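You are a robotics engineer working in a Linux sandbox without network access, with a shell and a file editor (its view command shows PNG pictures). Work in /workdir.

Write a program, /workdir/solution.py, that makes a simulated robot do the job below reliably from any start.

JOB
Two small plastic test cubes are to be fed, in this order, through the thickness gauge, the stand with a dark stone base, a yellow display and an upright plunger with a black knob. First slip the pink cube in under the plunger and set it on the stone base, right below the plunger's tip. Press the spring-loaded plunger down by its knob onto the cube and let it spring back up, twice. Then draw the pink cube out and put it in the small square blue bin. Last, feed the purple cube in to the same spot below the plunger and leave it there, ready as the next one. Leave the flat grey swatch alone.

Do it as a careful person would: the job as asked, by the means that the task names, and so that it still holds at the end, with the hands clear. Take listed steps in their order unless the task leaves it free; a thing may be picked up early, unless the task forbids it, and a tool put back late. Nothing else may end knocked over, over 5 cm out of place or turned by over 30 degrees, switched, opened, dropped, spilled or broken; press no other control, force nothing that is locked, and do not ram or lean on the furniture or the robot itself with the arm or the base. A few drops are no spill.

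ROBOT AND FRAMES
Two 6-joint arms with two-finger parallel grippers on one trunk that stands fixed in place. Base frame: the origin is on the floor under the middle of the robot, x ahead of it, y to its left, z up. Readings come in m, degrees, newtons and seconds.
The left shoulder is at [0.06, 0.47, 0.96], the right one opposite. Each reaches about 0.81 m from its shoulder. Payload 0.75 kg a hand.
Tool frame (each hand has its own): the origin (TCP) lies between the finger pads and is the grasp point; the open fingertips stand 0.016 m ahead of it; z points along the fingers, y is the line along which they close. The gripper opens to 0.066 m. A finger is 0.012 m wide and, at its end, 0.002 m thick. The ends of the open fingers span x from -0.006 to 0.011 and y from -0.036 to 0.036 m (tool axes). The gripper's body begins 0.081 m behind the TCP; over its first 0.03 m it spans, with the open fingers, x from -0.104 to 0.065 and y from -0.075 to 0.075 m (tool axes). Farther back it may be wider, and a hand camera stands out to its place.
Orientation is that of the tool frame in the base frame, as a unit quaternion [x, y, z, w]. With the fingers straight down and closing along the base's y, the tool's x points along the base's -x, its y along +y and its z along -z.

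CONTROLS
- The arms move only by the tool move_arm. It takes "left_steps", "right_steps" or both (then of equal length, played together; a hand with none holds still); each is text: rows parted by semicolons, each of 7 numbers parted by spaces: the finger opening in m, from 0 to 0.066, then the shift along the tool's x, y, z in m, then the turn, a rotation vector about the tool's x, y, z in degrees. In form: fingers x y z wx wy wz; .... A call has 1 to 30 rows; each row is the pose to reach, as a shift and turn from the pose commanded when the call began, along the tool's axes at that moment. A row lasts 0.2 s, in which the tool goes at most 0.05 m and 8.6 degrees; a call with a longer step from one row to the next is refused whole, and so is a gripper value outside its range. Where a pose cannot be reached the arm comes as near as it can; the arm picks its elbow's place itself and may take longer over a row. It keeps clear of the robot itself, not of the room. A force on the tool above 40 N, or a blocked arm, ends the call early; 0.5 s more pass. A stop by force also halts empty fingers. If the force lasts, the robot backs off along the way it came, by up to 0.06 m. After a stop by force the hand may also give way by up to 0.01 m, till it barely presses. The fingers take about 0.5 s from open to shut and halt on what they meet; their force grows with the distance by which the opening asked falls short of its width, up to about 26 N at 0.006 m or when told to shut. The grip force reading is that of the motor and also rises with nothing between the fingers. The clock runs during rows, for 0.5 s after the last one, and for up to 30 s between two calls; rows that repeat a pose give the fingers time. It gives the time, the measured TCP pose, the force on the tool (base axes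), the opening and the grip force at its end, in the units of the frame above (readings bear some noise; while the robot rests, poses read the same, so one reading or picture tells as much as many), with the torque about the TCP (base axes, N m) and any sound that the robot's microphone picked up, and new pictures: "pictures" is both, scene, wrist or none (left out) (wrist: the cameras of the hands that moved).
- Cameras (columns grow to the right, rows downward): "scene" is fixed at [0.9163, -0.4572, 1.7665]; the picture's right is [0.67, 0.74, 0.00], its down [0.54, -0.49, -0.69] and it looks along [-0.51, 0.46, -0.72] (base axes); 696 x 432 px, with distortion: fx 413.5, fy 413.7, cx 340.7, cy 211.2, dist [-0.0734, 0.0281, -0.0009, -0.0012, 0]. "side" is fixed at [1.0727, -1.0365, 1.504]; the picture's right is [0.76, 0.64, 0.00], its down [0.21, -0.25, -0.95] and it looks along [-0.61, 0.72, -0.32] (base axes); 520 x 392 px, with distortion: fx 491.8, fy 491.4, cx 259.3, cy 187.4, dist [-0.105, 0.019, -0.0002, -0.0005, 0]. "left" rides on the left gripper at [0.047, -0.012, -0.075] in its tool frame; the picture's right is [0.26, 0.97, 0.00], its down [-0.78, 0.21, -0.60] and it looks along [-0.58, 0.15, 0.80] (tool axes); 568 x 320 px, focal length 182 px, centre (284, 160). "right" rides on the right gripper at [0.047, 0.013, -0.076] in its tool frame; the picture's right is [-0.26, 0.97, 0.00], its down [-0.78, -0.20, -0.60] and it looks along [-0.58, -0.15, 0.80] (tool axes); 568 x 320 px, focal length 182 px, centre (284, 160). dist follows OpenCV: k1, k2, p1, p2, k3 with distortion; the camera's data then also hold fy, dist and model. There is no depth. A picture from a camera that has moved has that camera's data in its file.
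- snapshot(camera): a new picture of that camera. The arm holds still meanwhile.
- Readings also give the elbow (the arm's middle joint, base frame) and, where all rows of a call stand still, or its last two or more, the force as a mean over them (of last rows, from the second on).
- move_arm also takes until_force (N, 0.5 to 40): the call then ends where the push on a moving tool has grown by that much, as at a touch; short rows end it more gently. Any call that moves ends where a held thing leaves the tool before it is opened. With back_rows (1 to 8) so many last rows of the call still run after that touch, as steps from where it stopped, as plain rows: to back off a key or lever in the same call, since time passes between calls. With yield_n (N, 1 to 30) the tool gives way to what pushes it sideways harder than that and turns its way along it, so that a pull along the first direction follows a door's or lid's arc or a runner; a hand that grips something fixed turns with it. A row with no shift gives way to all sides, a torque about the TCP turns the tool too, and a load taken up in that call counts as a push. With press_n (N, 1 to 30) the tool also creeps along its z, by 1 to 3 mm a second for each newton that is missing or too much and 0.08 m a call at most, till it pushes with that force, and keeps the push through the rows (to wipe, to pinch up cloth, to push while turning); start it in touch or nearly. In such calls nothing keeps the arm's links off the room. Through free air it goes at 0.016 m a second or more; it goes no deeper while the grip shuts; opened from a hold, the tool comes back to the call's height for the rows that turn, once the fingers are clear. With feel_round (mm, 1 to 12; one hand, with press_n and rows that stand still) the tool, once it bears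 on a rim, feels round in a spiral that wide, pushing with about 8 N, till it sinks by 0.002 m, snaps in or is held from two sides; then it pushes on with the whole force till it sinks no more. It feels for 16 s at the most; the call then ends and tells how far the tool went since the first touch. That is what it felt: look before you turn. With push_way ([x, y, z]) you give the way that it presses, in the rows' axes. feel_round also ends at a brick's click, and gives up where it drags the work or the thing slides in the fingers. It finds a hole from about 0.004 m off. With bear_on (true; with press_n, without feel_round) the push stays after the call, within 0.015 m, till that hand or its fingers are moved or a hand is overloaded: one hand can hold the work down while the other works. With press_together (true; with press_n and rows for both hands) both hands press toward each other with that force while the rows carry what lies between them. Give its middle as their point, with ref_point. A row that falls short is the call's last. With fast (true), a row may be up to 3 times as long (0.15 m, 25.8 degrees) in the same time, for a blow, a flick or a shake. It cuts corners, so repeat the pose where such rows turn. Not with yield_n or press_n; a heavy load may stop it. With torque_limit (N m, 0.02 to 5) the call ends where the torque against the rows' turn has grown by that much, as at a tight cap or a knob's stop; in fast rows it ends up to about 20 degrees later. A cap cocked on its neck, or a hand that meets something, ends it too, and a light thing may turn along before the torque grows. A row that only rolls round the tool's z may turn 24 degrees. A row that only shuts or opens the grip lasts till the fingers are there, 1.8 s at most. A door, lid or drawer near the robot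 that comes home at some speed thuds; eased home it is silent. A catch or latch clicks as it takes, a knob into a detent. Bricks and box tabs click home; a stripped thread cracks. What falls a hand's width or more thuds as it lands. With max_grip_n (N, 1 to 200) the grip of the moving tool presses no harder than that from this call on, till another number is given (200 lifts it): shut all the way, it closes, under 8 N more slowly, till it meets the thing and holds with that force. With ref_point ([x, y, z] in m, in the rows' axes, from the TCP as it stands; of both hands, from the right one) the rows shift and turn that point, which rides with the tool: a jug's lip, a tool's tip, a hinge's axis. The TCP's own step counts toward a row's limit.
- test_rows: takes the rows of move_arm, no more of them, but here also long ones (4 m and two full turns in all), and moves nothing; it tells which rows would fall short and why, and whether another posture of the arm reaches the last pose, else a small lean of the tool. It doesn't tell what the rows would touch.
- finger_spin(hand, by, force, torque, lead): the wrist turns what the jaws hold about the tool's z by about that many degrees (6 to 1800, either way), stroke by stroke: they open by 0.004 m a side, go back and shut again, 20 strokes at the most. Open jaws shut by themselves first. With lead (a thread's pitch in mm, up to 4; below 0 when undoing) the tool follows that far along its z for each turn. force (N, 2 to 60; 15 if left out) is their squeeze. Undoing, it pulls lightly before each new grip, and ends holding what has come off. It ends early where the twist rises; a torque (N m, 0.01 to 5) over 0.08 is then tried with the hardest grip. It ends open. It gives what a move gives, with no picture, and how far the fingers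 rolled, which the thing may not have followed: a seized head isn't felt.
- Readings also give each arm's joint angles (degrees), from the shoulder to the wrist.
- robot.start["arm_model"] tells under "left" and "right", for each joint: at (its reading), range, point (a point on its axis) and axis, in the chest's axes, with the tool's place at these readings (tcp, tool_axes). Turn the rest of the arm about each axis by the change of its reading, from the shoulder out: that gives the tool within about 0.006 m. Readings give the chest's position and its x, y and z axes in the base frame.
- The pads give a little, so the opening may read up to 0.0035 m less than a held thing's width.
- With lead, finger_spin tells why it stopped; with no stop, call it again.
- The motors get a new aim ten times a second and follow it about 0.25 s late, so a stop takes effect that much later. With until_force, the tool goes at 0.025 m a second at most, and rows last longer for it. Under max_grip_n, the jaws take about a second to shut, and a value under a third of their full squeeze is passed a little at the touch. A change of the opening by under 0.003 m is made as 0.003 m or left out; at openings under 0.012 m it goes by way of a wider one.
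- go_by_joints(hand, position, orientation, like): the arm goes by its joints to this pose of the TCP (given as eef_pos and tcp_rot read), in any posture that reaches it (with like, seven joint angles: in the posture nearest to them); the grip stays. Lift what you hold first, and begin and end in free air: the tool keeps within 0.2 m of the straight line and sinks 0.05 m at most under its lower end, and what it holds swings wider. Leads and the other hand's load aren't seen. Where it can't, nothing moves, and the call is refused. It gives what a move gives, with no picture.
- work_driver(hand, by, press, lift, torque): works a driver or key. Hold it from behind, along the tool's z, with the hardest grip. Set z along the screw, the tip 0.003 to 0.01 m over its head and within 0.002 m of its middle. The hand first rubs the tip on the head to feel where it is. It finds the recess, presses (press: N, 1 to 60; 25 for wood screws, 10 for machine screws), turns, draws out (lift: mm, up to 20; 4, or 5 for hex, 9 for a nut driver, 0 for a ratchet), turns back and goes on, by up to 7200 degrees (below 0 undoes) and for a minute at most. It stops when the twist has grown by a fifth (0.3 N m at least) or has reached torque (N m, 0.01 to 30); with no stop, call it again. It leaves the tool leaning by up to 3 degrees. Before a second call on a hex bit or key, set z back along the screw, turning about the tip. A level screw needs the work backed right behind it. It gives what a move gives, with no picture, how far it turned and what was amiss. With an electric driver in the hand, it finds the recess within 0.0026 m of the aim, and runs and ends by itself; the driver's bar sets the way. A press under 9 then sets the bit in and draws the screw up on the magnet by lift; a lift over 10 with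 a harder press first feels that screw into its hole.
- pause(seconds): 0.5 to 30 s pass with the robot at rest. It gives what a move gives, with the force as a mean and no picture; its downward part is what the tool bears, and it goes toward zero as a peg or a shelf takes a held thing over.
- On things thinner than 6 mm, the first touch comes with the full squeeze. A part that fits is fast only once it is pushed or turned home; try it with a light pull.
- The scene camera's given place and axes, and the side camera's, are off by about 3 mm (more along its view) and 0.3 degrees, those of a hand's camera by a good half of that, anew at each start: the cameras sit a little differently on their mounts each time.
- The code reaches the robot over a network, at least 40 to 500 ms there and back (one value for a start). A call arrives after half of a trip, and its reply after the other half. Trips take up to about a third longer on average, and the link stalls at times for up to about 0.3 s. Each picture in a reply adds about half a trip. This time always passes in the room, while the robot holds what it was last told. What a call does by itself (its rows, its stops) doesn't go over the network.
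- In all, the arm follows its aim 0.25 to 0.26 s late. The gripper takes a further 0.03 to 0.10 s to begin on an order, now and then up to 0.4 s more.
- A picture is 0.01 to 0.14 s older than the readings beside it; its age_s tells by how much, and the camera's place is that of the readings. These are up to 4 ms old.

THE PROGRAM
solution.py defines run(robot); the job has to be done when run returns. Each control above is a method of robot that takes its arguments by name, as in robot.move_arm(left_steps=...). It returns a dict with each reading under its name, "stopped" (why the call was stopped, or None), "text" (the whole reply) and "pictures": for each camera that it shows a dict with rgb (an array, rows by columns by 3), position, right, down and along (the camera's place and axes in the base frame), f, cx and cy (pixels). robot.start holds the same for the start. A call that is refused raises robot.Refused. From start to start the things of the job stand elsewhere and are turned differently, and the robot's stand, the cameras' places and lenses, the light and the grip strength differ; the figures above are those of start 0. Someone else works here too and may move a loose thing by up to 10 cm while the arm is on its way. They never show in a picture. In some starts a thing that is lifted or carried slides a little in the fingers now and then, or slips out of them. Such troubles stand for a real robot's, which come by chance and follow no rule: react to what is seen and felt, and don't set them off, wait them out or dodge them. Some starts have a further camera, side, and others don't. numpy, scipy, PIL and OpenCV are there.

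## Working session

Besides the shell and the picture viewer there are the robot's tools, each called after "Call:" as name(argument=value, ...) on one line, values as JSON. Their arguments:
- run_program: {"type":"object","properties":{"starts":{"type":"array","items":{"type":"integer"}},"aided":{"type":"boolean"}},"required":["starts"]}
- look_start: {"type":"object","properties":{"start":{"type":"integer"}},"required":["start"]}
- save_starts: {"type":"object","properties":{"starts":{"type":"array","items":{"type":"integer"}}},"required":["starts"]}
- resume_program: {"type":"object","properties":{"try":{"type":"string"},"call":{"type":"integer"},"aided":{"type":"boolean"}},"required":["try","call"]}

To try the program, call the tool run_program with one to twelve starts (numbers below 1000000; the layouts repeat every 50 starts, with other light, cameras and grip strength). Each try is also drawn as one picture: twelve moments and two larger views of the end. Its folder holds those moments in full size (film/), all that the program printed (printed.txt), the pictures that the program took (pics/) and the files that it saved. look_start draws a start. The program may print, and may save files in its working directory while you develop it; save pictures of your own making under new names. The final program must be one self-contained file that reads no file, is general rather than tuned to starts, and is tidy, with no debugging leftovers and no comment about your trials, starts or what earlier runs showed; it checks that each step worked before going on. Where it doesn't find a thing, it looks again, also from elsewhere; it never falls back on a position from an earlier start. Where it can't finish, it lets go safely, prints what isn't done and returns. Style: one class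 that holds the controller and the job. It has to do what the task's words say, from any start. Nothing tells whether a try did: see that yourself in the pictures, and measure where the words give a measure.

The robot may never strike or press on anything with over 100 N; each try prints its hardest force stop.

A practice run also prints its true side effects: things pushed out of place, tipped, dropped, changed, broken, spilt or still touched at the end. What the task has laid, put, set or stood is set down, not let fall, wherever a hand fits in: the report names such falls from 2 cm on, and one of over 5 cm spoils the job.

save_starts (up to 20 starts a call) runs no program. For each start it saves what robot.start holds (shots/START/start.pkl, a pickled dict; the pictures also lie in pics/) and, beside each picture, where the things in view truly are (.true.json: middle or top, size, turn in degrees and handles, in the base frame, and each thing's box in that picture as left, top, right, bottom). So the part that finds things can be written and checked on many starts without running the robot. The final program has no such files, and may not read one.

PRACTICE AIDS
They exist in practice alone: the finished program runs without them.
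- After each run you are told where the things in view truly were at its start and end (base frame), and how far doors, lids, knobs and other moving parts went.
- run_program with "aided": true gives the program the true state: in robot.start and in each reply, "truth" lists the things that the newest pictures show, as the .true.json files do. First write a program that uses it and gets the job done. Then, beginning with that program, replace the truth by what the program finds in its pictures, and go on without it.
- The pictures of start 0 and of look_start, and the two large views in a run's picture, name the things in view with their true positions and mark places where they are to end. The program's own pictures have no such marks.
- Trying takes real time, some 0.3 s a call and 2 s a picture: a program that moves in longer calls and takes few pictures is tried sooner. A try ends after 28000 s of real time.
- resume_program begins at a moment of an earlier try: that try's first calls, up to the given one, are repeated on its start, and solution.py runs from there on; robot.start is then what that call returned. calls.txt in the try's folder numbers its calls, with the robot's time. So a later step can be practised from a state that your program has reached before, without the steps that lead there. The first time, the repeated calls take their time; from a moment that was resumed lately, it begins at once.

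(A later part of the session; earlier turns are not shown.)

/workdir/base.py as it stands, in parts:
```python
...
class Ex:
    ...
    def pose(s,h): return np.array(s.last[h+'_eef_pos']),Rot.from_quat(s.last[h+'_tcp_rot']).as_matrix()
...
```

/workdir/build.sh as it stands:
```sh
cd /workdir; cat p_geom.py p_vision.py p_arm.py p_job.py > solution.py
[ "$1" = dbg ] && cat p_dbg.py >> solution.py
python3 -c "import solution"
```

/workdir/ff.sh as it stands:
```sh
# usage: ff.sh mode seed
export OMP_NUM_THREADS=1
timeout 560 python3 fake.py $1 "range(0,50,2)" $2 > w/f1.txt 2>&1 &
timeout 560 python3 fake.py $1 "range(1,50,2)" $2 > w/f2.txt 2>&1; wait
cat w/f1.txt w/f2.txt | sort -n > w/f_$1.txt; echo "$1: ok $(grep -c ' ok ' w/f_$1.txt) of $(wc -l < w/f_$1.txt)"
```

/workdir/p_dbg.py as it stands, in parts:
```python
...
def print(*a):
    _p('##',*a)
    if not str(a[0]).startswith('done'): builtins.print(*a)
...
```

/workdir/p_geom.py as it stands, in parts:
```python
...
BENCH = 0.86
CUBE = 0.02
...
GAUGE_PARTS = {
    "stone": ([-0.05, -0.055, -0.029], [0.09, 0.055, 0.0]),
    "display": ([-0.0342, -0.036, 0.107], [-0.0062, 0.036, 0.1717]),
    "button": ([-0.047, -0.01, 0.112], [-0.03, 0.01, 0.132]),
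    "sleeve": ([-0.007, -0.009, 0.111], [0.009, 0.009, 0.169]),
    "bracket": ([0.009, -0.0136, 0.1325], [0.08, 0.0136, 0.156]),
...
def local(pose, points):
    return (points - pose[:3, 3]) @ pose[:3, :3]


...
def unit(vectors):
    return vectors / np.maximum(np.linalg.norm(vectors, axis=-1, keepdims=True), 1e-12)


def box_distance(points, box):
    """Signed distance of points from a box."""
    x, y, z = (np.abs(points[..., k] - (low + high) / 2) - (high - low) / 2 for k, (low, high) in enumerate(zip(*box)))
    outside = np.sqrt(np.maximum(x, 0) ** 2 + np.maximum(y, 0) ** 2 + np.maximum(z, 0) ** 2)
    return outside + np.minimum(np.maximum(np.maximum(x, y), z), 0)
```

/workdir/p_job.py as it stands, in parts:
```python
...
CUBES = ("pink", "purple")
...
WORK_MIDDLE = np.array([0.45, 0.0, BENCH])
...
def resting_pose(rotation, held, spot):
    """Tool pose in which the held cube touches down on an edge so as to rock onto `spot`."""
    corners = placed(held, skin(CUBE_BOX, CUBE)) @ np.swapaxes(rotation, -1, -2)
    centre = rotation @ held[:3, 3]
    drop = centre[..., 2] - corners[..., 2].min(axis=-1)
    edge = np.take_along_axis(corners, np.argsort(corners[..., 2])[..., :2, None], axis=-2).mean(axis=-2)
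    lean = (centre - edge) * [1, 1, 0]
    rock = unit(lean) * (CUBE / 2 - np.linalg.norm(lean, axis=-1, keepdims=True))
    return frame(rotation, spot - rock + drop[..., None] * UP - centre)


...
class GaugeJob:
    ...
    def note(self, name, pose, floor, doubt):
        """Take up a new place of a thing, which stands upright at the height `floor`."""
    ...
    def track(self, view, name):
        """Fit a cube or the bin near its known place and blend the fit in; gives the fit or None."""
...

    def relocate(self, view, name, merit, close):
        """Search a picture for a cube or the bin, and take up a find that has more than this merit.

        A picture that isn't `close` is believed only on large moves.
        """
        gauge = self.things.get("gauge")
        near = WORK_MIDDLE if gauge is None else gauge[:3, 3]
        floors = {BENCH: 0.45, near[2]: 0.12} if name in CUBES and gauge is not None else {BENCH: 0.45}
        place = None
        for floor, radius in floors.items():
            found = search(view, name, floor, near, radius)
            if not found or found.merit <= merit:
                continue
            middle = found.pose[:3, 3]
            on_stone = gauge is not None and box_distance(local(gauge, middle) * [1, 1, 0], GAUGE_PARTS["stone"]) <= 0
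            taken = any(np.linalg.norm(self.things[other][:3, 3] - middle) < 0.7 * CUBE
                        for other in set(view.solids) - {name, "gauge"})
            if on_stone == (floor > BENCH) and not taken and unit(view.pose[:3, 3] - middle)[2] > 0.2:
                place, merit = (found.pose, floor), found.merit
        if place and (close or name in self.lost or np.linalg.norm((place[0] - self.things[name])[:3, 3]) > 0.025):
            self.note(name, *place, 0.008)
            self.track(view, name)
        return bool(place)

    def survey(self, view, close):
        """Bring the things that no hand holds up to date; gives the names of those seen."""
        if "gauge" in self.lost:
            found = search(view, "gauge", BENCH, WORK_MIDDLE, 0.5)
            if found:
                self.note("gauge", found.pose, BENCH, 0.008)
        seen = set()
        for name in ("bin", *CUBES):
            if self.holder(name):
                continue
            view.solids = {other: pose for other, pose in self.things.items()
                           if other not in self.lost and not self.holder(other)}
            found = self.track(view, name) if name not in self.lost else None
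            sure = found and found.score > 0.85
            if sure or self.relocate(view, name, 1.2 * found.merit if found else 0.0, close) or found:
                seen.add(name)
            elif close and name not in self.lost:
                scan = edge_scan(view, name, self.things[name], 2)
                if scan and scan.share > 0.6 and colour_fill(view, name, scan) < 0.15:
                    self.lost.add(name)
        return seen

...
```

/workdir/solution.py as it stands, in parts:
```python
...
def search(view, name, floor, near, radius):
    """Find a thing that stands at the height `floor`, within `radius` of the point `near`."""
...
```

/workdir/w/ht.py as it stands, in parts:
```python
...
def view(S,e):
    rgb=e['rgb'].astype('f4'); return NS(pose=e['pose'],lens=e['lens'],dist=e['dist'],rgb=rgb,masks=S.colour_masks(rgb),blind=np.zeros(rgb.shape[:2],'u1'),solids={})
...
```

Call:
run_program(starts=[24,25,26,27,28,29,30,31])

```text
start 24: the program ran to its end; ended at 252 s after 146 calls; force stops 0; side effects: none; picture: runs/012_start24/film.png
truly, at the start (base frame, m): calibration cube middle [0.416, 0.064, 0.87], turned 19.0 degrees; thickness gauge anvil top [0.515, -0.007, 0.891], turned -90.0 degrees; thickness gauge plunger middle [0.511, -0.007, 1.077], slid to -0.0 (shut 0.0, open 0.055); printed tray middle [0.577, -0.206, 0.882], turned -15.0 degrees; calibration cube middle [0.395, -0.105, 0.87], turned -98.0 degrees
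truly, at the end (base frame, m): calibration cube middle [0.581, -0.206, 0.874], turned -20.0 degrees; thickness gauge anvil top [0.515, -0.007, 0.891], turned -90.0 degrees; thickness gauge plunger middle [0.511, -0.007, 1.077], slid to -0.0 (shut 0.0, open 0.055); printed tray middle [0.577, -0.206, 0.882], turned -15.0 degrees; calibration cube middle [0.513, -0.005, 0.901], turned -89.0 degrees
truly, parts that move: thickness gauge plunger slides from 0 (shut) to 55 (open) mm: -0 at the start, -0 to 35.6 on the way, -0 at the end; filament dryer start button slides from 0 (shut) to 5 (open) mm: -0 at the start, -0 to -0 on the way, -0 at the end; dryer heat dial turns from 0 (shut) to 120 (open) degrees: 0 at the start, 0 to 0 on the way, 0 at the end; thickness gauge zero button slides from 0 (shut) to 5 (open) mm: -0 at the start, -0 to -0 on the way, -0 at the end; filament dryer lid turns from 0 (shut) to 100 (open) degrees: -0 at the start, -0 to -0 on the way, -0 at the end; ultrasonic timer dial turns from 0 (shut) to 60 (open) degrees: 0 at the start, 0 to 0 on the way, 0 at the end; ultrasonic cleaner start button slides from 0 (shut) to 5 (open) mm: -0 at the start, -0 to -0 on the way, -0 at the end
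set the purple cube under the plunger: the purple cube has been moved
set the purple cube under the plunger: the purple cube has been moved

start 25: the program ran to its end; ended at 297 s after 178 calls; force stops 0; side effects: none; picture: runs/012_start25/film.png
truly, at the start (base frame, m): calibration cube middle [0.419, -0.083, 0.87], turned 138.0 degrees; thickness gauge anvil top [0.519, 0.009, 0.891], turned -45.0 degrees; thickness gauge plunger middle [0.516, 0.006, 1.077], slid to -0.0 (shut 0.0, open 0.055); printed tray middle [0.62, -0.115, 0.882], turned 90.0 degrees; calibration cube middle [0.445, -0.135, 0.87], turned -69.0 degrees; cable clip middle [0.473, 0.491, 1.346], turned 8.0 degrees; cable clip middle [0.475, 0.535, 1.346], turned 9.0 degrees; hardware cabinet clips drawer middle [0.5, 0.538, 1.353], slid to 0.0 (shut 0.0, open 0.129); filament dryer lid middle [0.53, 0.388, 1.008], turned to -0.0 degrees (shut 0.0, open 100.0); cable clip middle [0.521, 0.492, 1.346], turned -18.0 degrees; calibration cube middle [0.581, 0.485, 1.349], turned 3.0 degrees; hardware cabinet belts drawer middle [0.5, 0.538, 1.425], slid to 0.0 (shut 0.0, open 0.129); filament dryer middle [0.53, 0.39, 0.907], turned 0.0 degrees; calibration cube middle [0.613, 0.487, 1.349], turned -6.0 degrees; dryer heat dial middle [0.448, 0.246, 0.9], turned to 0.0 degrees (shut 0.0, open 120.0); hardware cabinet cubes drawer middle [0.615, 0.538, 1.353], slid to 0.0 (shut 0.0, open 0.129)
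truly, at the end (base frame, m): calibration cube middle [0.617, -0.115, 0.874], turned 128.0 degrees; thickness gauge anvil top [0.519, 0.009, 0.891], turned -45.0 degrees; thickness gauge plunger middle [0.516, 0.006, 1.077], slid to -0.0 (shut 0.0, open 0.055); printed tray middle [0.62, -0.115, 0.882], turned 90.0 degrees; calibration cube middle [0.519, 0.007, 0.901], turned -105.0 degrees; cable clip middle [0.473, 0.491, 1.346], turned 8.0 degrees; filament dryer lid middle [0.53, 0.388, 1.008], turned to -0.0 degrees (shut 0.0, open 100.0); cable clip middle [0.475, 0.535, 1.346], turned 9.0 degrees; cable clip middle [0.521, 0.492, 1.346], turned -18.0 degrees; hardware cabinet clips drawer middle [0.5, 0.538, 1.353], slid to 0.0 (shut 0.0, open 0.129); dryer heat dial middle [0.448, 0.246, 0.9], turned to 0.0 degrees (shut 0.0, open 120.0); filament dryer middle [0.53, 0.39, 0.907], turned 0.0 degrees; calibration cube middle [0.581, 0.485, 1.349], turned 3.0 degrees; hardware cabinet belts drawer middle [0.5, 0.538, 1.425], slid to 0.0 (shut 0.0, open 0.129); filament dryer start button middle [0.518, 0.254, 0.905], slid to -0.0 (shut 0.0, open 0.005); shaft coupler middle [0.467, 0.488, 1.495], turned 12.0 degrees
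truly, parts that move: thickness gauge plunger slides from 0 (shut) to 55 (open) mm: -0 at the start, -0 to 35.6 on the way, -0 at the end; hardware cabinet clips drawer slides from 0 (shut) to 129 (open) mm: 0 at the start, 0 to 0 on the way, 0 at the end; filament dryer lid turns from 0 (shut) to 100 (open) degrees: -0 at the start, -0 to -0 on the way, -0 at the end; hardware cabinet belts drawer slides from 0 (shut) to 129 (open) mm: 0 at the start, 0 to 0 on the way, 0 at the end; dryer heat dial turns from 0 (shut) to 120 (open) degrees: 0 at the start, 0 to 0 on the way, 0 at the end; hardware cabinet cubes drawer slides from 0 (shut) to 129 (open) mm: 0 at the start, 0 to 0 on the way, 0 at the end; filament dryer start button slides from 0 (shut) to 5 (open) mm: -0 at the start, -0 to -0 on the way, -0 at the end; thickness gauge zero button slides from 0 (shut) to 5 (open) mm: -0 at the start, -0 to -0 on the way, -0 at the end
set the pink cube under the plunger: the pink cube isn't right below the tip

start 26: the program ran to its end; ended at 213 s after 144 calls; force stops 0; side effects: none; picture: runs/012_start26/film.png
truly, at the start (base frame, m): calibration cube middle [0.384, -0.072, 0.87], turned 68.0 degrees; thickness gauge anvil top [0.469, 0.059, 0.891], turned -45.0 degrees; thickness gauge plunger middle [0.466, 0.056, 1.077], slid to -0.0 (shut 0.0, open 0.055); printed tray middle [0.667, -0.066, 0.882], turned 126.0 degrees; calibration cube middle [0.442, -0.068, 0.87], turned -159.0 degrees; cable clip middle [0.423, 0.541, 1.346], turned 8.0 degrees; filament dryer lid middle [0.48, 0.438, 1.008], turned to -0.0 degrees (shut 0.0, open 100.0); cable clip middle [0.471, 0.542, 1.346], turned -18.0 degrees; hardware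 cabinet clips drawer middle [0.45, 0.588, 1.353], slid to 0.0 (shut 0.0, open 0.129); calibration cube middle [0.531, 0.535, 1.349], turned 3.0 degrees; filament dryer middle [0.48, 0.44, 0.907], turned 0.0 degrees; hardware cabinet belts drawer middle [0.45, 0.588, 1.425], slid to 0.0 (shut 0.0, open 0.129); dryer heat dial middle [0.398, 0.296, 0.9], turned to 0.0 degrees (shut 0.0, open 120.0); calibration cube middle [0.563, 0.537, 1.349], turned -6.0 degrees; filament dryer start button middle [0.468, 0.304, 0.905], slid to -0.0 (shut 0.0, open 0.005); hardware cabinet cubes drawer middle [0.565, 0.588, 1.353], slid to 0.0 (shut 0.0, open 0.129)
truly, at the end (base frame, m): calibration cube middle [0.67, -0.076, 0.874], turned 104.0 degrees; thickness gauge anvil top [0.469, 0.059, 0.891], turned -45.0 degrees; thickness gauge plunger middle [0.466, 0.056, 1.077], slid to -0.0 (shut 0.0, open 0.055); printed tray middle [0.667, -0.066, 0.882], turned 126.0 degrees; calibration cube middle [0.47, 0.056, 0.901], turned 179.0 degrees; cable clip middle [0.423, 0.541, 1.346], turned 8.0 degrees; filament dryer lid middle [0.48, 0.438, 1.008], turned to -0.0 degrees (shut 0.0, open 100.0); cable clip middle [0.471, 0.542, 1.346], turned -18.0 degrees; hardware cabinet clips drawer middle [0.45, 0.588, 1.353], slid to 0.0 (shut 0.0, open 0.129); calibration cube middle [0.531, 0.535, 1.349], turned 3.0 degrees; filament dryer middle [0.48, 0.44, 0.907], turned 0.0 degrees; dryer heat dial middle [0.398, 0.296, 0.9], turned to 0.0 degrees (shut 0.0, open 120.0); hardware cabinet belts drawer middle [0.45, 0.588, 1.425], slid to 0.0 (shut 0.0, open 0.129); calibration cube middle [0.563, 0.537, 1.349], turned -6.0 degrees; filament dryer start button middle [0.468, 0.304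, 0.905], slid to -0.0 (shut 0.0, open 0.005); hardware cabinet cubes drawer middle [0.565, 0.588, 1.353], slid to 0.0 (shut 0.0, open 0.129)
truly, parts that move: thickness gauge plunger slides from 0 (shut) to 55 (open) mm: -0 at the start, -0 to 35.6 on the way, -0 at the end; filament dryer lid turns from 0 (shut) to 100 (open) degrees: -0 at the start, -0 to -0 on the way, -0 at the end; hardware cabinet clips drawer slides from 0 (shut) to 129 (open) mm: 0 at the start, 0 to 0 on the way, 0 at the end; hardware cabinet belts drawer slides from 0 (shut) to 129 (open) mm: 0 at the start, 0 to 0 on the way, 0 at the end; dryer heat dial turns from 0 (shut) to 120 (open) degrees: 0 at the start, 0 to 0 on the way, 0 at the end; filament dryer start button slides from 0 (shut) to 5 (open) mm: -0 at the start, -0 to -0 on the way, -0 at the end; hardware cabinet cubes drawer slides from 0 (shut) to 129 (open) mm: 0 at the start, 0 to 0 on the way, 0 at the end; thickness gauge zero button slides from 0 (shut) to 5 (open) mm: -0 at the start, -0 to -0 on the way, -0 at the end

start 27: the program ran to its end; ended at 264 s after 149 calls; force stops 0; side effects: none; picture: runs/012_start27/film.png
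truly, at the start (base frame, m): calibration cube middle [0.361, 0.016, 0.87], turned 58.0 degrees; thickness gauge anvil top [0.515, -0.007, 0.891], turned -90.0 degrees; thickness gauge plunger middle [0.511, -0.007, 1.077], slid to -0.0 (shut 0.0, open 0.055); printed tray middle [0.603, -0.189, 0.882], turned 103.0 degrees; calibration cube middle [0.337, -0.04, 0.87], turned -20.0 degrees
truly, at the end (base frame, m): calibration cube middle [0.61, -0.186, 0.874], turned 108.0 degrees; thickness gauge anvil top [0.515, -0.007, 0.891], turned -90.0 degrees; thickness gauge plunger middle [0.511, -0.007, 1.077], slid to -0.0 (shut 0.0, open 0.055); printed tray middle [0.603, -0.189, 0.882], turned 103.0 degrees; calibration cube middle [0.512, -0.009, 0.901], turned 0.0 degrees; colour swatch middle [0.488, 0.148, 0.862], turned 45.0 degrees; thickness gauge zero button middle [0.473, -0.007, 1.012], slid to -0.0 (shut 0.0, open 0.005)
truly, parts that move: thickness gauge plunger slides from 0 (shut) to 55 (open) mm: -0 at the start, -0 to 35.6 on the way, -0 at the end; thickness gauge zero button slides from 0 (shut) to 5 (open) mm: -0 at the start, -0 to -0 on the way, -0 at the end; dryer heat dial turns from 0 (shut) to 120 (open) degrees: 0 at the start, 0 to 0 on the way, 0 at the end; filament dryer start button slides from 0 (shut) to 5 (open) mm: -0 at the start, -0 to -0 on the way, -0 at the end; filament dryer lid turns from 0 (shut) to 100 (open) degrees: -0 at the start, -0 to -0 on the way, -0 at the end; ultrasonic timer dial turns from 0 (shut) to 60 (open) degrees: 0 at the start, 0 to 0 on the way, 0 at the end; ultrasonic cleaner start button slides from 0 (shut) to 5 (open) mm: -0 at the start, -0 to -0 on the way, -0 at the end

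start 28: the program ran to its end; ended at 265 s after 172 calls; force stops 0; side effects: none; picture: runs/012_start28/film.png
truly, at the start (base frame, m): calibration cube middle [0.341, 0.024, 0.87], turned 124.0 degrees; thickness gauge anvil top [0.469, 0.109, 0.891], turned -45.0 degrees; thickness gauge plunger middle [0.466, 0.106, 1.077], slid to -0.0 (shut 0.0, open 0.055); printed tray middle [0.663, 0.041, 0.882], turned -110.0 degrees; calibration cube middle [0.428, 0.008, 0.87], turned 140.0 degrees; filament dryer lid middle [0.48, 0.488, 1.008], turned to -0.0 degrees (shut 0.0, open 100.0); cable clip middle [0.423, 0.591, 1.346], turned 8.0 degrees; cable clip middle [0.425, 0.635, 1.346], turned 9.0 degrees; cable clip middle [0.471, 0.592, 1.346], turned -18.0 degrees; hardware cabinet clips drawer middle [0.45, 0.638, 1.353], slid to 0.0 (shut 0.0, open 0.129); dryer heat dial middle [0.398, 0.346, 0.9], turned to 0.0 degrees (shut 0.0, open 120.0); filament dryer middle [0.48, 0.49, 0.907], turned 0.0 degrees; calibration cube middle [0.531, 0.585, 1.349], turned 3.0 degrees; filament dryer start button middle [0.468, 0.354, 0.905], slid to -0.0 (shut 0.0, open 0.005); calibration cube middle [0.563, 0.587, 1.349], turned -6.0 degrees; hardware cabinet belts drawer middle [0.45, 0.638, 1.425], slid to 0.0 (shut 0.0, open 0.129)
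truly, at the end (base frame, m): calibration cube middle [0.665, 0.045, 0.874], turned 105.0 degrees; thickness gauge anvil top [0.469, 0.109, 0.891], turned -45.0 degrees; thickness gauge plunger middle [0.466, 0.106, 1.077], slid to -0.0 (shut 0.0, open 0.055); printed tray middle [0.663, 0.04, 0.882], turned -110.0 degrees; calibration cube middle [0.467, 0.109, 0.901], turned 125.0 degrees; filament dryer lid middle [0.48, 0.488, 1.008], turned to -0.0 degrees (shut 0.0, open 100.0); cable clip middle [0.423, 0.591, 1.346], turned 8.0 degrees; cable clip middle [0.425, 0.635, 1.346], turned 9.0 degrees; cable clip middle [0.471, 0.592, 1.346], turned -18.0 degrees; hardware cabinet clips drawer middle [0.45, 0.638, 1.353], slid to 0.0 (shut 0.0, open 0.129); dryer heat dial middle [0.398, 0.346, 0.9], turned to 0.0 degrees (shut 0.0, open 120.0); filament dryer middle [0.48, 0.49, 0.907], turned 0.0 degrees; calibration cube middle [0.531, 0.585, 1.349], turned 3.0 degrees; filament dryer start button middle [0.468, 0.354, 0.905], slid to -0.0 (shut 0.0, open 0.005); calibration cube middle [0.563, 0.587, 1.349], turned -6.0 degrees; hardware cabinet belts drawer middle [0.45, 0.638, 1.425], slid to 0.0 (shut 0.0, open 0.129)
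truly, parts that move: thickness gauge plunger slides from 0 (shut) to 55 (open) mm: -0 at the start, -0 to 35.6 on the way, -0 at the end; filament dryer lid turns from 0 (shut) to 100 (open) degrees: -0 at the start, -0 to -0 on the way, -0 at the end; hardware cabinet clips drawer slides from 0 (shut) to 129 (open) mm: 0 at the start, 0 to 0 on the way, 0 at the end; dryer heat dial turns from 0 (shut) to 120 (open) degrees: 0 at the start, 0 to 0 on the way, 0 at the end; filament dryer start button slides from 0 (shut) to 5 (open) mm: -0 at the start, -0 to -0 on the way, -0 at the end; hardware cabinet belts drawer slides from 0 (shut) to 129 (open) mm: 0 at the start, 0 to 0 on the way, 0 at the end; thickness gauge zero button slides from 0 (shut) to 5 (open) mm: -0 at the start, -0 to -0 on the way, -0 at the end
set the purple cube under the plunger: the purple cube isn't right below the tip

start 29: the program ran to its end; ended at 221 s after 143 calls; force stops 0; side effects: none; picture: runs/012_start29/film.png
truly, at the start (base frame, m): calibration cube middle [0.376, -0.04, 0.87], turned 174.0 degrees; thickness gauge anvil top [0.469, 0.059, 0.891], turned -45.0 degrees; thickness gauge plunger middle [0.466, 0.056, 1.077], slid to -0.0 (shut 0.0, open 0.055); printed tray middle [0.643, -0.057, 0.882], turned 129.0 degrees; calibration cube middle [0.442, -0.04, 0.87], turned -11.0 degrees; filament dryer lid middle [0.48, 0.438, 1.008], turned to -0.0 degrees (shut 0.0, open 100.0); cable clip middle [0.471, 0.542, 1.346], turned -18.0 degrees; hardware cabinet clips drawer middle [0.45, 0.588, 1.353], slid to 0.0 (shut 0.0, open 0.129); calibration cube middle [0.531, 0.535, 1.349], turned 3.0 degrees; filament dryer middle [0.48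, 0.44, 0.907], turned 0.0 degrees; dryer heat dial middle [0.398, 0.296, 0.9], turned to 0.0 degrees (shut 0.0, open 120.0); hardware cabinet belts drawer middle [0.45, 0.588, 1.425], slid to 0.0 (shut 0.0, open 0.129); calibration cube middle [0.563, 0.537, 1.349], turned -6.0 degrees; filament dryer start button middle [0.468, 0.304, 0.905], slid to -0.0 (shut 0.0, open 0.005); hardware cabinet cubes drawer middle [0.565, 0.588, 1.353], slid to 0.0 (shut 0.0, open 0.129); calibration cube middle [0.596, 0.539, 1.349], turned 15.0 degrees
truly, at the end (base frame, m): calibration cube middle [0.637, -0.063, 0.874], turned 51.0 degrees; thickness gauge anvil top [0.469, 0.059, 0.891], turned -45.0 degrees; thickness gauge plunger middle [0.466, 0.056, 1.077], slid to -0.0 (shut 0.0, open 0.055); printed tray middle [0.643, -0.057, 0.882], turned 129.0 degrees; calibration cube middle [0.468, 0.058, 0.901], turned -19.0 degrees; filament dryer lid middle [0.48, 0.438, 1.008], turned to -0.0 degrees (shut 0.0, open 100.0); cable clip middle [0.471, 0.542, 1.346], turned -18.0 degrees; hardware cabinet clips drawer middle [0.45, 0.588, 1.353], slid to 0.0 (shut 0.0, open 0.129); calibration cube middle [0.531, 0.535, 1.349], turned 3.0 degrees; filament dryer middle [0.48, 0.44, 0.907], turned 0.0 degrees; dryer heat dial middle [0.398, 0.296, 0.9], turned to 0.0 degrees (shut 0.0, open 120.0); hardware cabinet belts drawer middle [0.45, 0.588, 1.425], slid to 0.0 (shut 0.0, open 0.129); calibration cube middle [0.563, 0.537, 1.349], turned -6.0 degrees; filament dryer start button middle [0.468, 0.304, 0.905], slid to -0.0 (shut 0.0, open 0.005); hardware cabinet cubes drawer middle [0.565, 0.588, 1.353], slid to 0.0 (shut 0.0, open 0.129); calibration cube middle [0.596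, 0.539, 1.349], turned 15.0 degrees
truly, parts that move: thickness gauge plunger slides from 0 (shut) to 55 (open) mm: -0 at the start, -0 to 35.3 on the way, -0 at the end; filament dryer lid turns from 0 (shut) to 100 (open) degrees: -0 at the start, -0 to -0 on the way, -0 at the end; hardware cabinet clips drawer slides from 0 (shut) to 129 (open) mm: 0 at the start, 0 to 0 on the way, 0 at the end; dryer heat dial turns from 0 (shut) to 120 (open) degrees: 0 at the start, 0 to 0 on the way, 0 at the end; hardware cabinet belts drawer slides from 0 (shut) to 129 (open) mm: 0 at the start, 0 to 0 on the way, 0 at the end; filament dryer start button slides from 0 (shut) to 5 (open) mm: -0 at the start, -0 to -0 on the way, -0 at the end; hardware cabinet cubes drawer slides from 0 (shut) to 129 (open) mm: 0 at the start, 0 to 0 on the way, 0 at the end; thickness gauge zero button slides from 0 (shut) to 5 (open) mm: -0 at the start, -0 to -0 on the way, -0 at the end

start 30: the program ran to its end; ended at 270 s after 159 calls; force stops 0; side effects: none; picture: runs/012_start30/film.png
truly, at the start (base frame, m): calibration cube middle [0.377, 0.032, 0.87], turned -41.0 degrees; thickness gauge anvil top [0.515, -0.007, 0.891], turned -90.0 degrees; thickness gauge plunger middle [0.511, -0.007, 1.077], slid to -0.0 (shut 0.0, open 0.055); printed tray middle [0.566, -0.249, 0.882], turned 27.0 degrees; calibration cube middle [0.355, -0.062, 0.87], turned -21.0 degrees
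truly, at the end (base frame, m): calibration cube middle [0.567, -0.249, 0.874], turned 110.0 degrees; thickness gauge anvil top [0.515, -0.007, 0.891], turned -90.0 degrees; thickness gauge plunger middle [0.511, -0.007, 1.077], slid to -0.0 (shut 0.0, open 0.055); printed tray middle [0.568, -0.248, 0.882], turned 27.0 degrees; calibration cube middle [0.515, -0.006, 0.901], turned 0.0 degrees; colour swatch middle [0.488, 0.148, 0.862], turned 45.0 degrees
truly, parts that move: thickness gauge plunger slides from 0 (shut) to 55 (open) mm: -0 at the start, -0 to 35.6 on the way, -0 at the end; thickness gauge zero button slides from 0 (shut) to 5 (open) mm: -0 at the start, -0 to -0 on the way, -0 at the end; dryer heat dial turns from 0 (shut) to 120 (open) degrees: 0 at the start, 0 to 0 on the way, 0 at the end; filament dryer start button slides from 0 (shut) to 5 (open) mm: -0 at the start, -0 to -0 on the way, -0 at the end; filament dryer lid turns from 0 (shut) to 100 (open) degrees: -0 at the start, -0 to -0 on the way, -0 at the end; ultrasonic timer dial turns from 0 (shut) to 60 (open) degrees: 0 at the start, 0 to 0 on the way, 0 at the end

start 31: the program ran to its end; ended at 303 s after 171 calls; force stops 0; side effects: none; picture: runs/012_start31/film.png
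truly, at the start (base frame, m): calibration cube middle [0.353, -0.082, 0.87], turned 174.0 degrees; thickness gauge anvil top [0.469, 0.059, 0.891], turned -45.0 degrees; thickness gauge plunger middle [0.466, 0.056, 1.077], slid to -0.0 (shut 0.0, open 0.055); printed tray middle [0.68, -0.077, 0.882], turned 80.0 degrees; calibration cube middle [0.432, -0.051, 0.87], turned -39.0 degrees; cable clip middle [0.423, 0.541, 1.346], turned 8.0 degrees; filament dryer lid middle [0.48, 0.438, 1.008], turned to -0.0 degrees (shut 0.0, open 100.0); cable clip middle [0.471, 0.542, 1.346], turned -18.0 degrees; hardware cabinet clips drawer middle [0.45, 0.588, 1.353], slid to 0.0 (shut 0.0, open 0.129); calibration cube middle [0.531, 0.535, 1.349], turned 3.0 degrees; filament dryer middle [0.48, 0.44, 0.907], turned 0.0 degrees; dryer heat dial middle [0.398, 0.296, 0.9], turned to 0.0 degrees (shut 0.0, open 120.0); hardware cabinet belts drawer middle [0.45, 0.588, 1.425], slid to 0.0 (shut 0.0, open 0.129); calibration cube middle [0.563, 0.537, 1.349], turned -6.0 degrees; filament dryer start button middle [0.468, 0.304, 0.905], slid to -0.0 (shut 0.0, open 0.005); hardware cabinet cubes drawer middle [0.565, 0.588, 1.353], slid to 0.0 (shut 0.0, open 0.129)
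truly, at the end (base frame, m): calibration cube middle [0.657, -0.085, 0.874], turned 13.0 degrees; thickness gauge anvil top [0.469, 0.059, 0.891], turned -45.0 degrees; thickness gauge plunger middle [0.466, 0.056, 1.077], slid to -0.0 (shut 0.0, open 0.055); printed tray middle [0.68, -0.077, 0.882], turned 80.0 degrees; calibration cube middle [0.468, 0.059, 0.901], turned 40.0 degrees; cable clip middle [0.423, 0.541, 1.346], turned 8.0 degrees; filament dryer lid middle [0.48, 0.438, 1.008], turned to -0.0 degrees (shut 0.0, open 100.0); cable clip middle [0.471, 0.542, 1.346], turned -18.0 degrees; hardware cabinet clips drawer middle [0.45, 0.588, 1.353], slid to 0.0 (shut 0.0, open 0.129); calibration cube middle [0.531, 0.535, 1.349], turned 3.0 degrees; filament dryer middle [0.48, 0.44, 0.907], turned 0.0 degrees; dryer heat dial middle [0.398, 0.296, 0.9], turned to 0.0 degrees (shut 0.0, open 120.0); hardware cabinet belts drawer middle [0.45, 0.588, 1.425], slid to 0.0 (shut 0.0, open 0.129); calibration cube middle [0.563, 0.537, 1.349], turned -6.0 degrees; filament dryer start button middle [0.468, 0.304, 0.905], slid to -0.0 (shut 0.0, open 0.005); hardware cabinet cubes drawer middle [0.565, 0.588, 1.353], slid to 0.0 (shut 0.0, open 0.129)
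truly, parts that move: thickness gauge plunger slides from 0 (shut) to 55 (open) mm: -0 at the start, -0 to 35.5 on the way, -0 at the end; filament dryer lid turns from 0 (shut) to 100 (open) degrees: -0 at the start, -0 to -0 on the way, -0 at the end; hardware cabinet clips drawer slides from 0 (shut) to 129 (open) mm: 0 at the start, 0 to 0 on the way, 0 at the end; dryer heat dial turns from 0 (shut) to 120 (open) degrees: 0 at the start, 0 to 0 on the way, 0 at the end; hardware cabinet belts drawer slides from 0 (shut) to 129 (open) mm: 0 at the start, 0 to 0 on the way, 0 at the end; filament dryer start button slides from 0 (shut) to 5 (open) mm: -0 at the start, -0 to -0 on the way, -0 at the end; hardware cabinet cubes drawer slides from 0 (shut) to 129 (open) mm: 0 at the start, 0 to 0 on the way, 0 at the end; thickness gauge zero button slides from 0 (shut) to 5 (open) mm: -0 at the start, -0 to -0 on the way, -0 at the end
set the purple cube under the plunger: the purple cube isn't right below the tip
```

```bash
cd /workdir && python3 sm.py 012; f(){ awk -v a=$2 -v b=$3 '/^\[/{t=substr($1,2)+0} t>=a&&t<=b' runs/$1/dbg.txt | sed 's/ err .*//; s/ F \[.*//' | cut -c1-150; echo; }; f 012_start24 215 260 | grep -v glide
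```

```text
012_start24 F24 ('r', '5.1') pi1.4 | pi0.9 | pi0.8 | | pu2.7 MOVED-purple[15, -24, 0]@225 <the purple cube has been moved@225> MOVED-purple[-14, 25, 0]@232 pu3.1 MOVED-purple[12, -23, 0]@238 <the purple cube has been moved@238> MOVED-purple[-10, 16, 0]@245 pu1.2 |
012_start25 F26 ('r', '14.8') pi5.2 <the pink cube isn't right below the tip@68> pi5.3 pi1.4 | pi1.7 | pi1.7 | | pu1.4 |
012_start26 F31 ('r', '24.9') pi2.3 | pi2.1 | pi2.4 | | MOVED-purple[76, -7, 0]@169 pu2.7 |
012_start27 F26 ('r', '7.5') LOST'pink'@25 MOVED-pink[25, -40, 0]@28 pi1.5 | pi1.3 | pi1.4 | | pu2.7 |
012_start28 F31 ('r', '38.2') pi0.8 | pi0.4 | pi0.6 | | pu4.9 <the purple cube isn't right below the tip@220> pu4.8 pu1.0 |
012_start29 F29 ('r', '17.5') MOVED-pink[-37, 81, 0]@24 pi1.7 | pi1.2 | pi1.4 | | pu1.4 |
012_start30 F27 ('r', '1.4') pi0.8 | pi0.8 | pi0.6 | | pu1.9 |
012_start31 F28 ('r', '32.1') pi3.1 | pi3.5 | pi4.1 | | pu4.2 <the purple cube isn't right below the tip@250> pu4.2 pu0.8 |
[215] travel right [455, -59, 971] az 40 pitch 50 q [48, 20, 89, -10, 32, 14]
[219] look right (0.1s) bin [579.3, -198.6, 861.8]/75 gauge [514.1, 3.0, 890.9]/0 purple [512.7, 5.5, 901.2]/-0
## off_spot purple 2.7 [-1.1, 2.4, 10.3]
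[219] travel right [280, -376, 1164] az 115 pitch 85 q [19, -19, 90, 6, 110, -1]
[225] look scene (0.2s) bin [579.6, -199.1, 861.7]/76 purple [512.7, 5.5, 901.2]/-0 
[225] look side (0.1s) bin [579.8, -199.3, 861.5]/75 purple [528.0, -18.7, 900.9]/79 
## set the purple cube under the plunger: the purple cube has been moved
[225] look scene (0.2s) bin [580.0, -199.9, 861.4]/76 purple [528.0, -18.7, 900.9]/79 
[225] travel right [437, -111, 995] az 40 pitch 50 q [45, 10, 99, -6, 31, 9]
[232] look right (0.4s) bin [579.6, -198.4, 861.5]/75 gauge [514.1, 2.9, 890.9]/0 purple [513.6, 6.1, 901.0]/1
## off_spot purple 3.1 [-0.1, 3.1, 10.1]
[232] travel right [280, -376, 1164] az 115 pitch 85 q [19, -19, 90, 6, 110, -1]
[238] look scene (0.1s) bin [579.8, -198.8, 861.3]/75 purple [513.8, 5.5, 900.9]/2 
[238] look side (0.1s) bin [580.0, -199.0, 861.1]/75 purple [525.7, -17.3, 900.9]/12 
## set the purple cube under the plunger: the purple cube has been moved
[238] look scene (0.1s) bin [580.2, -199.6, 860.9]/76 purple [522.1, -13.5, 901.0]/7 
[238] travel right [449, -120, 995] az 50 pitch 50 q [39, 10, 98, 13, 32, -19]
[245] look right (0.3s) bin [579.1, -198.3, 861.4]/76 gauge [514.1, 2.9, 890.9]/0 purple [512.5, 2.7, 901.3]/5
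## off_spot purple 1.2 [-1.2, -0.2, 10.4]
[245] travel right [280, -376, 1164] az 115 pitch 85 q [19, -19, 90, 6, 110, -1]
[251] look scene (0.1s) bin [579.3, -198.6, 861.2]/76 purple [512.9, 2.4, 901.2]/5 
[251] look side (0.1s) bin [579.5, -198.8, 861.0]/75 purple [512.9, 2.4, 901.2]/5 
## done: set the purple cube under the plunger
```

```bash
cd /workdir && f(){ awk -v a=$2 -v b=$3 '/^\[/{t=substr($1,2)+0} t>=a&&t<=b' runs/$1/dbg.txt | sed 's/ err .*//; s/ F \[.*//; s/ bin \[[^]]*\]\/[-0-9]*//' | cut -c1-150; echo; }; f 012_start25 38 68; f 012_start28 192 220;  f 012_start31 222 250; grep -h "off_spot" runs/01[012]_*/dbg.txt | awk '{print $5,$6}' | tr -d '[],' | python3 -c "
import sys,numpy as np
a=np.loadtxt(sys.stdin); a=a[np.hypot(*a.T)<8]; print(a.mean(0),a.std(0))"
```

```text
[39] look left (0.2s) gauge [524.6, 11.0, 890.9]/45 held [5.0, 0.2, 9.0] p-45 purple [450.7, -136.5, 870.5]/22
   glide [480.7, 35.8, 925.2] miss [-1.0, 1.5, -0.8]
[42] look left (0.3s) gauge [524.3, 11.2, 890.9]/45 held [5.6, 0.3, 9.2] p-45 purple [450.2, -135.4, 870.4]/22
   glide [515.2, 16.0, 920.7] miss [-1.2, -0.4, -1.8]
   glide [515.2, 16.0, 920.7] miss [1.1, 1.1, 6.9]
   glide [515.2, 16.0, 920.7] miss [1.2, 0.6, 0.5]
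[47] look left (0.2s) held [5.4, 0.0, 9.6] p-46
   glide [514.8, 16.7, 917.9] miss [0.3, 0.7, -1.6]
   glide [514.8, 16.7, 917.9] miss [-1.9, 0.3, -3.3]
   glide [514.8, 16.7, 917.9] miss [-0.3, 0.1, -0.8]
   glide [514.8, 16.7, 913.9] miss [3.3, 0.7, 2.3]
   push at [518.0, 16.4, 917.0] miss [3.2, -0.3, 3.8]
   push at [515.6, 15.5, 914.6] miss [0.8, -1.2, 0.7]
   push at [514.6, 15.4, 913.5] miss [-0.3, -1.3, 1.9]
   push at [514.3, 15.7, 913.5] miss [-0.5, -1.0, 3.0]
   glide [428.5, 65.5, 932.2] miss [-1.4, -2.7, 2.4]
[63] travel left [464, 76, 972] az -40 pitch 50 q [-46, 19, 91, 7, 31, -10]
[68] look left (0.2s) gauge [524.1, 11.1, 890.9]/45 pink [518.7, 11.3, 901.1]/-34 purple [449.4, -135.4, 870.5]/21
## off_spot pink 5.2 [-3.4, 4.0, 10.3]
## set the pink cube under the plunger: the pink cube isn't right below the tip
[68] look scene (0.1s) pink [518.9, 11.1, 901.0]/-34 purple [449.5, -135.5, 870.4]/21 
[68] travel left [462, 75, 972] az -40 pitch 50 q [-46, 19, 91, 7, 31, -11]

[192] look right (0.2s) gauge [464.1, 108.4, 890.8]/45 held [5.8, -1.1, 8.7] p-51
[192] travel right [371, 46, 933] az 35 pitch 22 q [69, 30, 97, -108, 33, 125]
[198] look right (0.2s) gauge [464.3, 108.7, 890.8]/45 held [5.8, -1.3, 9.0] p-51
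   glide [420.4, 80.4, 926.2] miss [-0.5, -1.0, -0.6]
[200] look right (0.2s) gauge [464.4, 108.6, 890.8]/45 held [5.6, -1.4, 9.4] p-50
   glide [453.0, 103.0, 921.2] miss [0.2, -0.7, -1.2]
[203] look right (0.3s) gauge [464.2, 108.4, 890.8]/45 held [5.0, -1.3, 10.3] p-51
   glide [452.1, 101.9, 917.8] miss [-0.8, 0.8, -1.8]
   glide [452.1, 101.9, 917.8] miss [0.4, 0.7, 1.6]
   glide [452.1, 101.9, 917.8] miss [-0.6, 0.2, -0.3]
   glide [452.1, 101.9, 913.8] miss [-0.2, -0.0, -0.0]
   push at [452.1, 101.8, 913.6] miss [0.0, -0.2, 2.8]
   glide [371.0, 46.4, 933.2] miss [-0.6, 1.1, 3.1]
[215] travel right [415, 33, 971] az 50 pitch 50 q [56, 29, 75, -7, 37, 10]
[220] look right (0.1s) gauge [464.3, 108.5, 890.8]/45 purple [459.9, 105.9, 901.1]/36
## off_spot purple 4.9 [-4.7, 1.3, 10.4]
## set the purple cube under the plunger: the purple cube isn't right below the tip
[220] look scene (0.2s) 
[220] travel right [415, 34, 971] az 50 pitch 50 q [56, 29, 74, -6, 37, 10]

[222] look right (0.2s) gauge [470.3, 63.1, 890.9]/45 held [2.3, 0.2, 9.1] p-40
[222] travel right [379, -1, 929] az 35 pitch 22 q [65, 25, 108, -120, 33, 137]
[229] look right (0.4s) gauge [470.3, 63.1, 890.9]/45 held [2.0, 0.1, 9.4] p-39
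   glide [428.3, 33.5, 922.0] miss [1.3, -1.0, 0.6]
[232] look right (0.3s) gauge [470.3, 63.0, 890.9]/45 held [2.0, 0.0, 9.4] p-39
   glide [461.0, 56.4, 916.9] miss [0.1, -0.6, -1.2]
[235] look right (0.3s) gauge [470.2, 62.9, 890.9]/45 held [1.6, -0.2, 10.1] p-40
   glide [460.0, 56.1, 913.9] miss [0.2, 0.6, -0.1]
   glide [460.0, 56.1, 909.9] miss [-1.3, 0.5, 0.4]
   push at [458.8, 56.5, 910.2] miss [-1.3, 0.4, 2.9]
   glide [379.2, -1.0, 929.0] miss [0.6, 0.0, 4.0]
[245] travel right [421, -11, 971] az 50 pitch 50 q [52, 22, 85, -3, 33, 4]
[250] look right (0.1s) gauge [470.2, 63.0, 890.9]/45 purple [466.1, 61.4, 901.0]/34
## off_spot purple 4.2 [-3.7, 1.9, 10.2]
## set the purple cube under the plunger: the purple cube isn't right below the tip
[250] look scene (0.2s) purple [466.1, 61.4, 901.0]/34 
[250] travel right [421, -11, 971] az 50 pitch 50 q [52, 22, 85, -3, 33, 4]

[-1.21730769  0.21538462] [1.30424177 1.30160915]
```

```bash
cd /workdir && cat > w/rock.py <<'E'
import re,glob,numpy as np,sys
sys.path.insert(0,'/workdir')
import solution as S
R=[]
for d in sorted(glob.glob('runs/01[0-9]_*')+glob.glob('runs/009_*')):
    st=None; H=[]
    for l in open(d+'/dbg.txt'):
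        m=re.search(r'travel (\w+) \[.*?\] az (-?\d+) pitch (-?\d+)',l)
        if m and not (st and 'tcp' in st): st=dict(az=float(m[2]),pitch=float(m[3]),hand=m[1])
        m=re.search(r'held (\[.*?\]) p(-?\d+)',l)
        if m and st is not None: st['held']=np.array(eval(m[1])); st['p']=float(m[2]); H.append(st['held'])
        m=re.search(r'push at (\[.*?\]) miss (\[.*?\])',l)
        if m and st and 'held' in st: st['tcp']=np.array(eval(m[1])); st['miss']=np.array(eval(m[2]))
        if l.startswith('## done') or 'set aside' in l: st=None; H=[]
        m=re.search(r'off_spot (\w+) ([\d.]+) (\[.*?\])',l)
        if m and st and 'tcp' in st:
            off=np.array(eval(m[3])); a=np.radians(st['az']-gy); along=off[0]*np.cos(a)+off[1]*np.sin(a); side=-off[0]*np.sin(a)+off[1]*np.cos(a)
            w=np.array([np.cos(np.radians(st['az'])),np.sin(np.radians(st['az'])),0])
            R.append((-st['p']-st['pitch'],along-st['miss']@w,side,st['held'][2],st['held'][0],H[0][2],st['hand']=='left',along)); st=None; H=[]
        m=re.search(r'gauge \[.*?\]/(-?\d+)',l)
        if m: gy=float(m[1])
R=np.array(R); R=R[np.abs(R[:,1])<7]
for lo,hi in((-9,5),(5,14),(14,19),(19,25),(25,40)):
    k=(R[:,0]>=lo)&(R[:,0]<hi); print(lo,hi,k.sum(),R[k].mean(0).round(1),R[k,1].std().round(1))
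A=np.c_[np.ones(len(R)),R[:,0],R[:,3]-R[:,5]]; c=np.linalg.lstsq(A,R[:,1],rcond=None)[0]; print(c,(R[:,1]-A@c).std(),R[:,1].std(),R[:,2].std(), R[:,7].std())
E
python3 w/rock.py
```

```text
-9 5 4 [-1.2  0.9  0.1 10.1  5.   9.4  0.2  0.9] 1.7
5 14 13 [11.5 -0.8  0.3  9.8  4.2  9.   0.2 -0.6] 0.6
14 19 29 [16.3 -1.7  0.2  9.6  4.7  8.7  0.2 -1.4] 0.7
19 25 6 [20.5 -2.9 -0.6 10.1  4.5  9.1  0.7 -2.6] 1.0
25 40 6 [30.5 -2.1 -0.1 10.   4.9  8.7  0.2 -2.3] 1.5
[ 0.31815326 -0.10347466 -0.18781747] 1.023394763538439 1.2931928448100078 0.9828917106060888 1.3904192005395333
```

```bash
cd /workdir && python3 - <<'E'
s=open('p_job.py').read()
old='''    rock = unit(lean) * (CUBE / 2 - np.linalg.norm(lean, axis=-1, keepdims=True))
'''
new='''    rock = (unit(lean) * CUBE / 2 - lean) / 2  # the edge skids back by the other half
'''
assert old in s; s=s.replace(old,new)
a=s.index('    def relocate('); b=s.index('    def survey(')
s=s[:a]+'''    def relocate(self, view, name, merit, close):
        """Search a picture for a cube or the bin, and take up a find that has more than this merit.

        A picture that isn't `close` is believed only on large moves across its line of sight.
        """
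        gauge = self.things.get("gauge")
        near = WORK_MIDDLE if gauge is None else gauge[:3, 3]
        floors = {BENCH: 0.45, near[2]: 0.12} if name in CUBES and gauge is not None else {BENCH: 0.45}
        place = None
        for floor, radius in floors.items():
            found = search(view, name, floor, near, radius)
            if not found or found.merit <= merit:
                continue
            middle = found.pose[:3, 3]
            sight = unit(view.pose[:3, 3] - middle)
            on_stone = gauge is not None and box_distance(local(gauge, middle) * [1, 1, 0], GAUGE_PARTS["stone"]) <= 0
            taken = any(np.linalg.norm(self.things[other][:3, 3] - middle) < 0.7 * CUBE
                        for other in set(view.solids) - {name, "gauge"})
            news = (close or name in self.lost
                    or np.linalg.norm(np.cross(sight, self.things[name][:3, 3] - middle)) > 0.025)
            if on_stone == (floor > BENCH) and not taken and sight[2] > 0.2 and news:
                place, merit = (found.pose, floor), found.merit
        if place:
            self.note(name, *place, 0.008)
            self.track(view, name)
        return bool(place)

'''+s[b:]
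open('p_job.py','w').write(s)
E
sh build.sh dbg; sh ff.sh pink 0
```

```text
pink: ok 50 of 50
```

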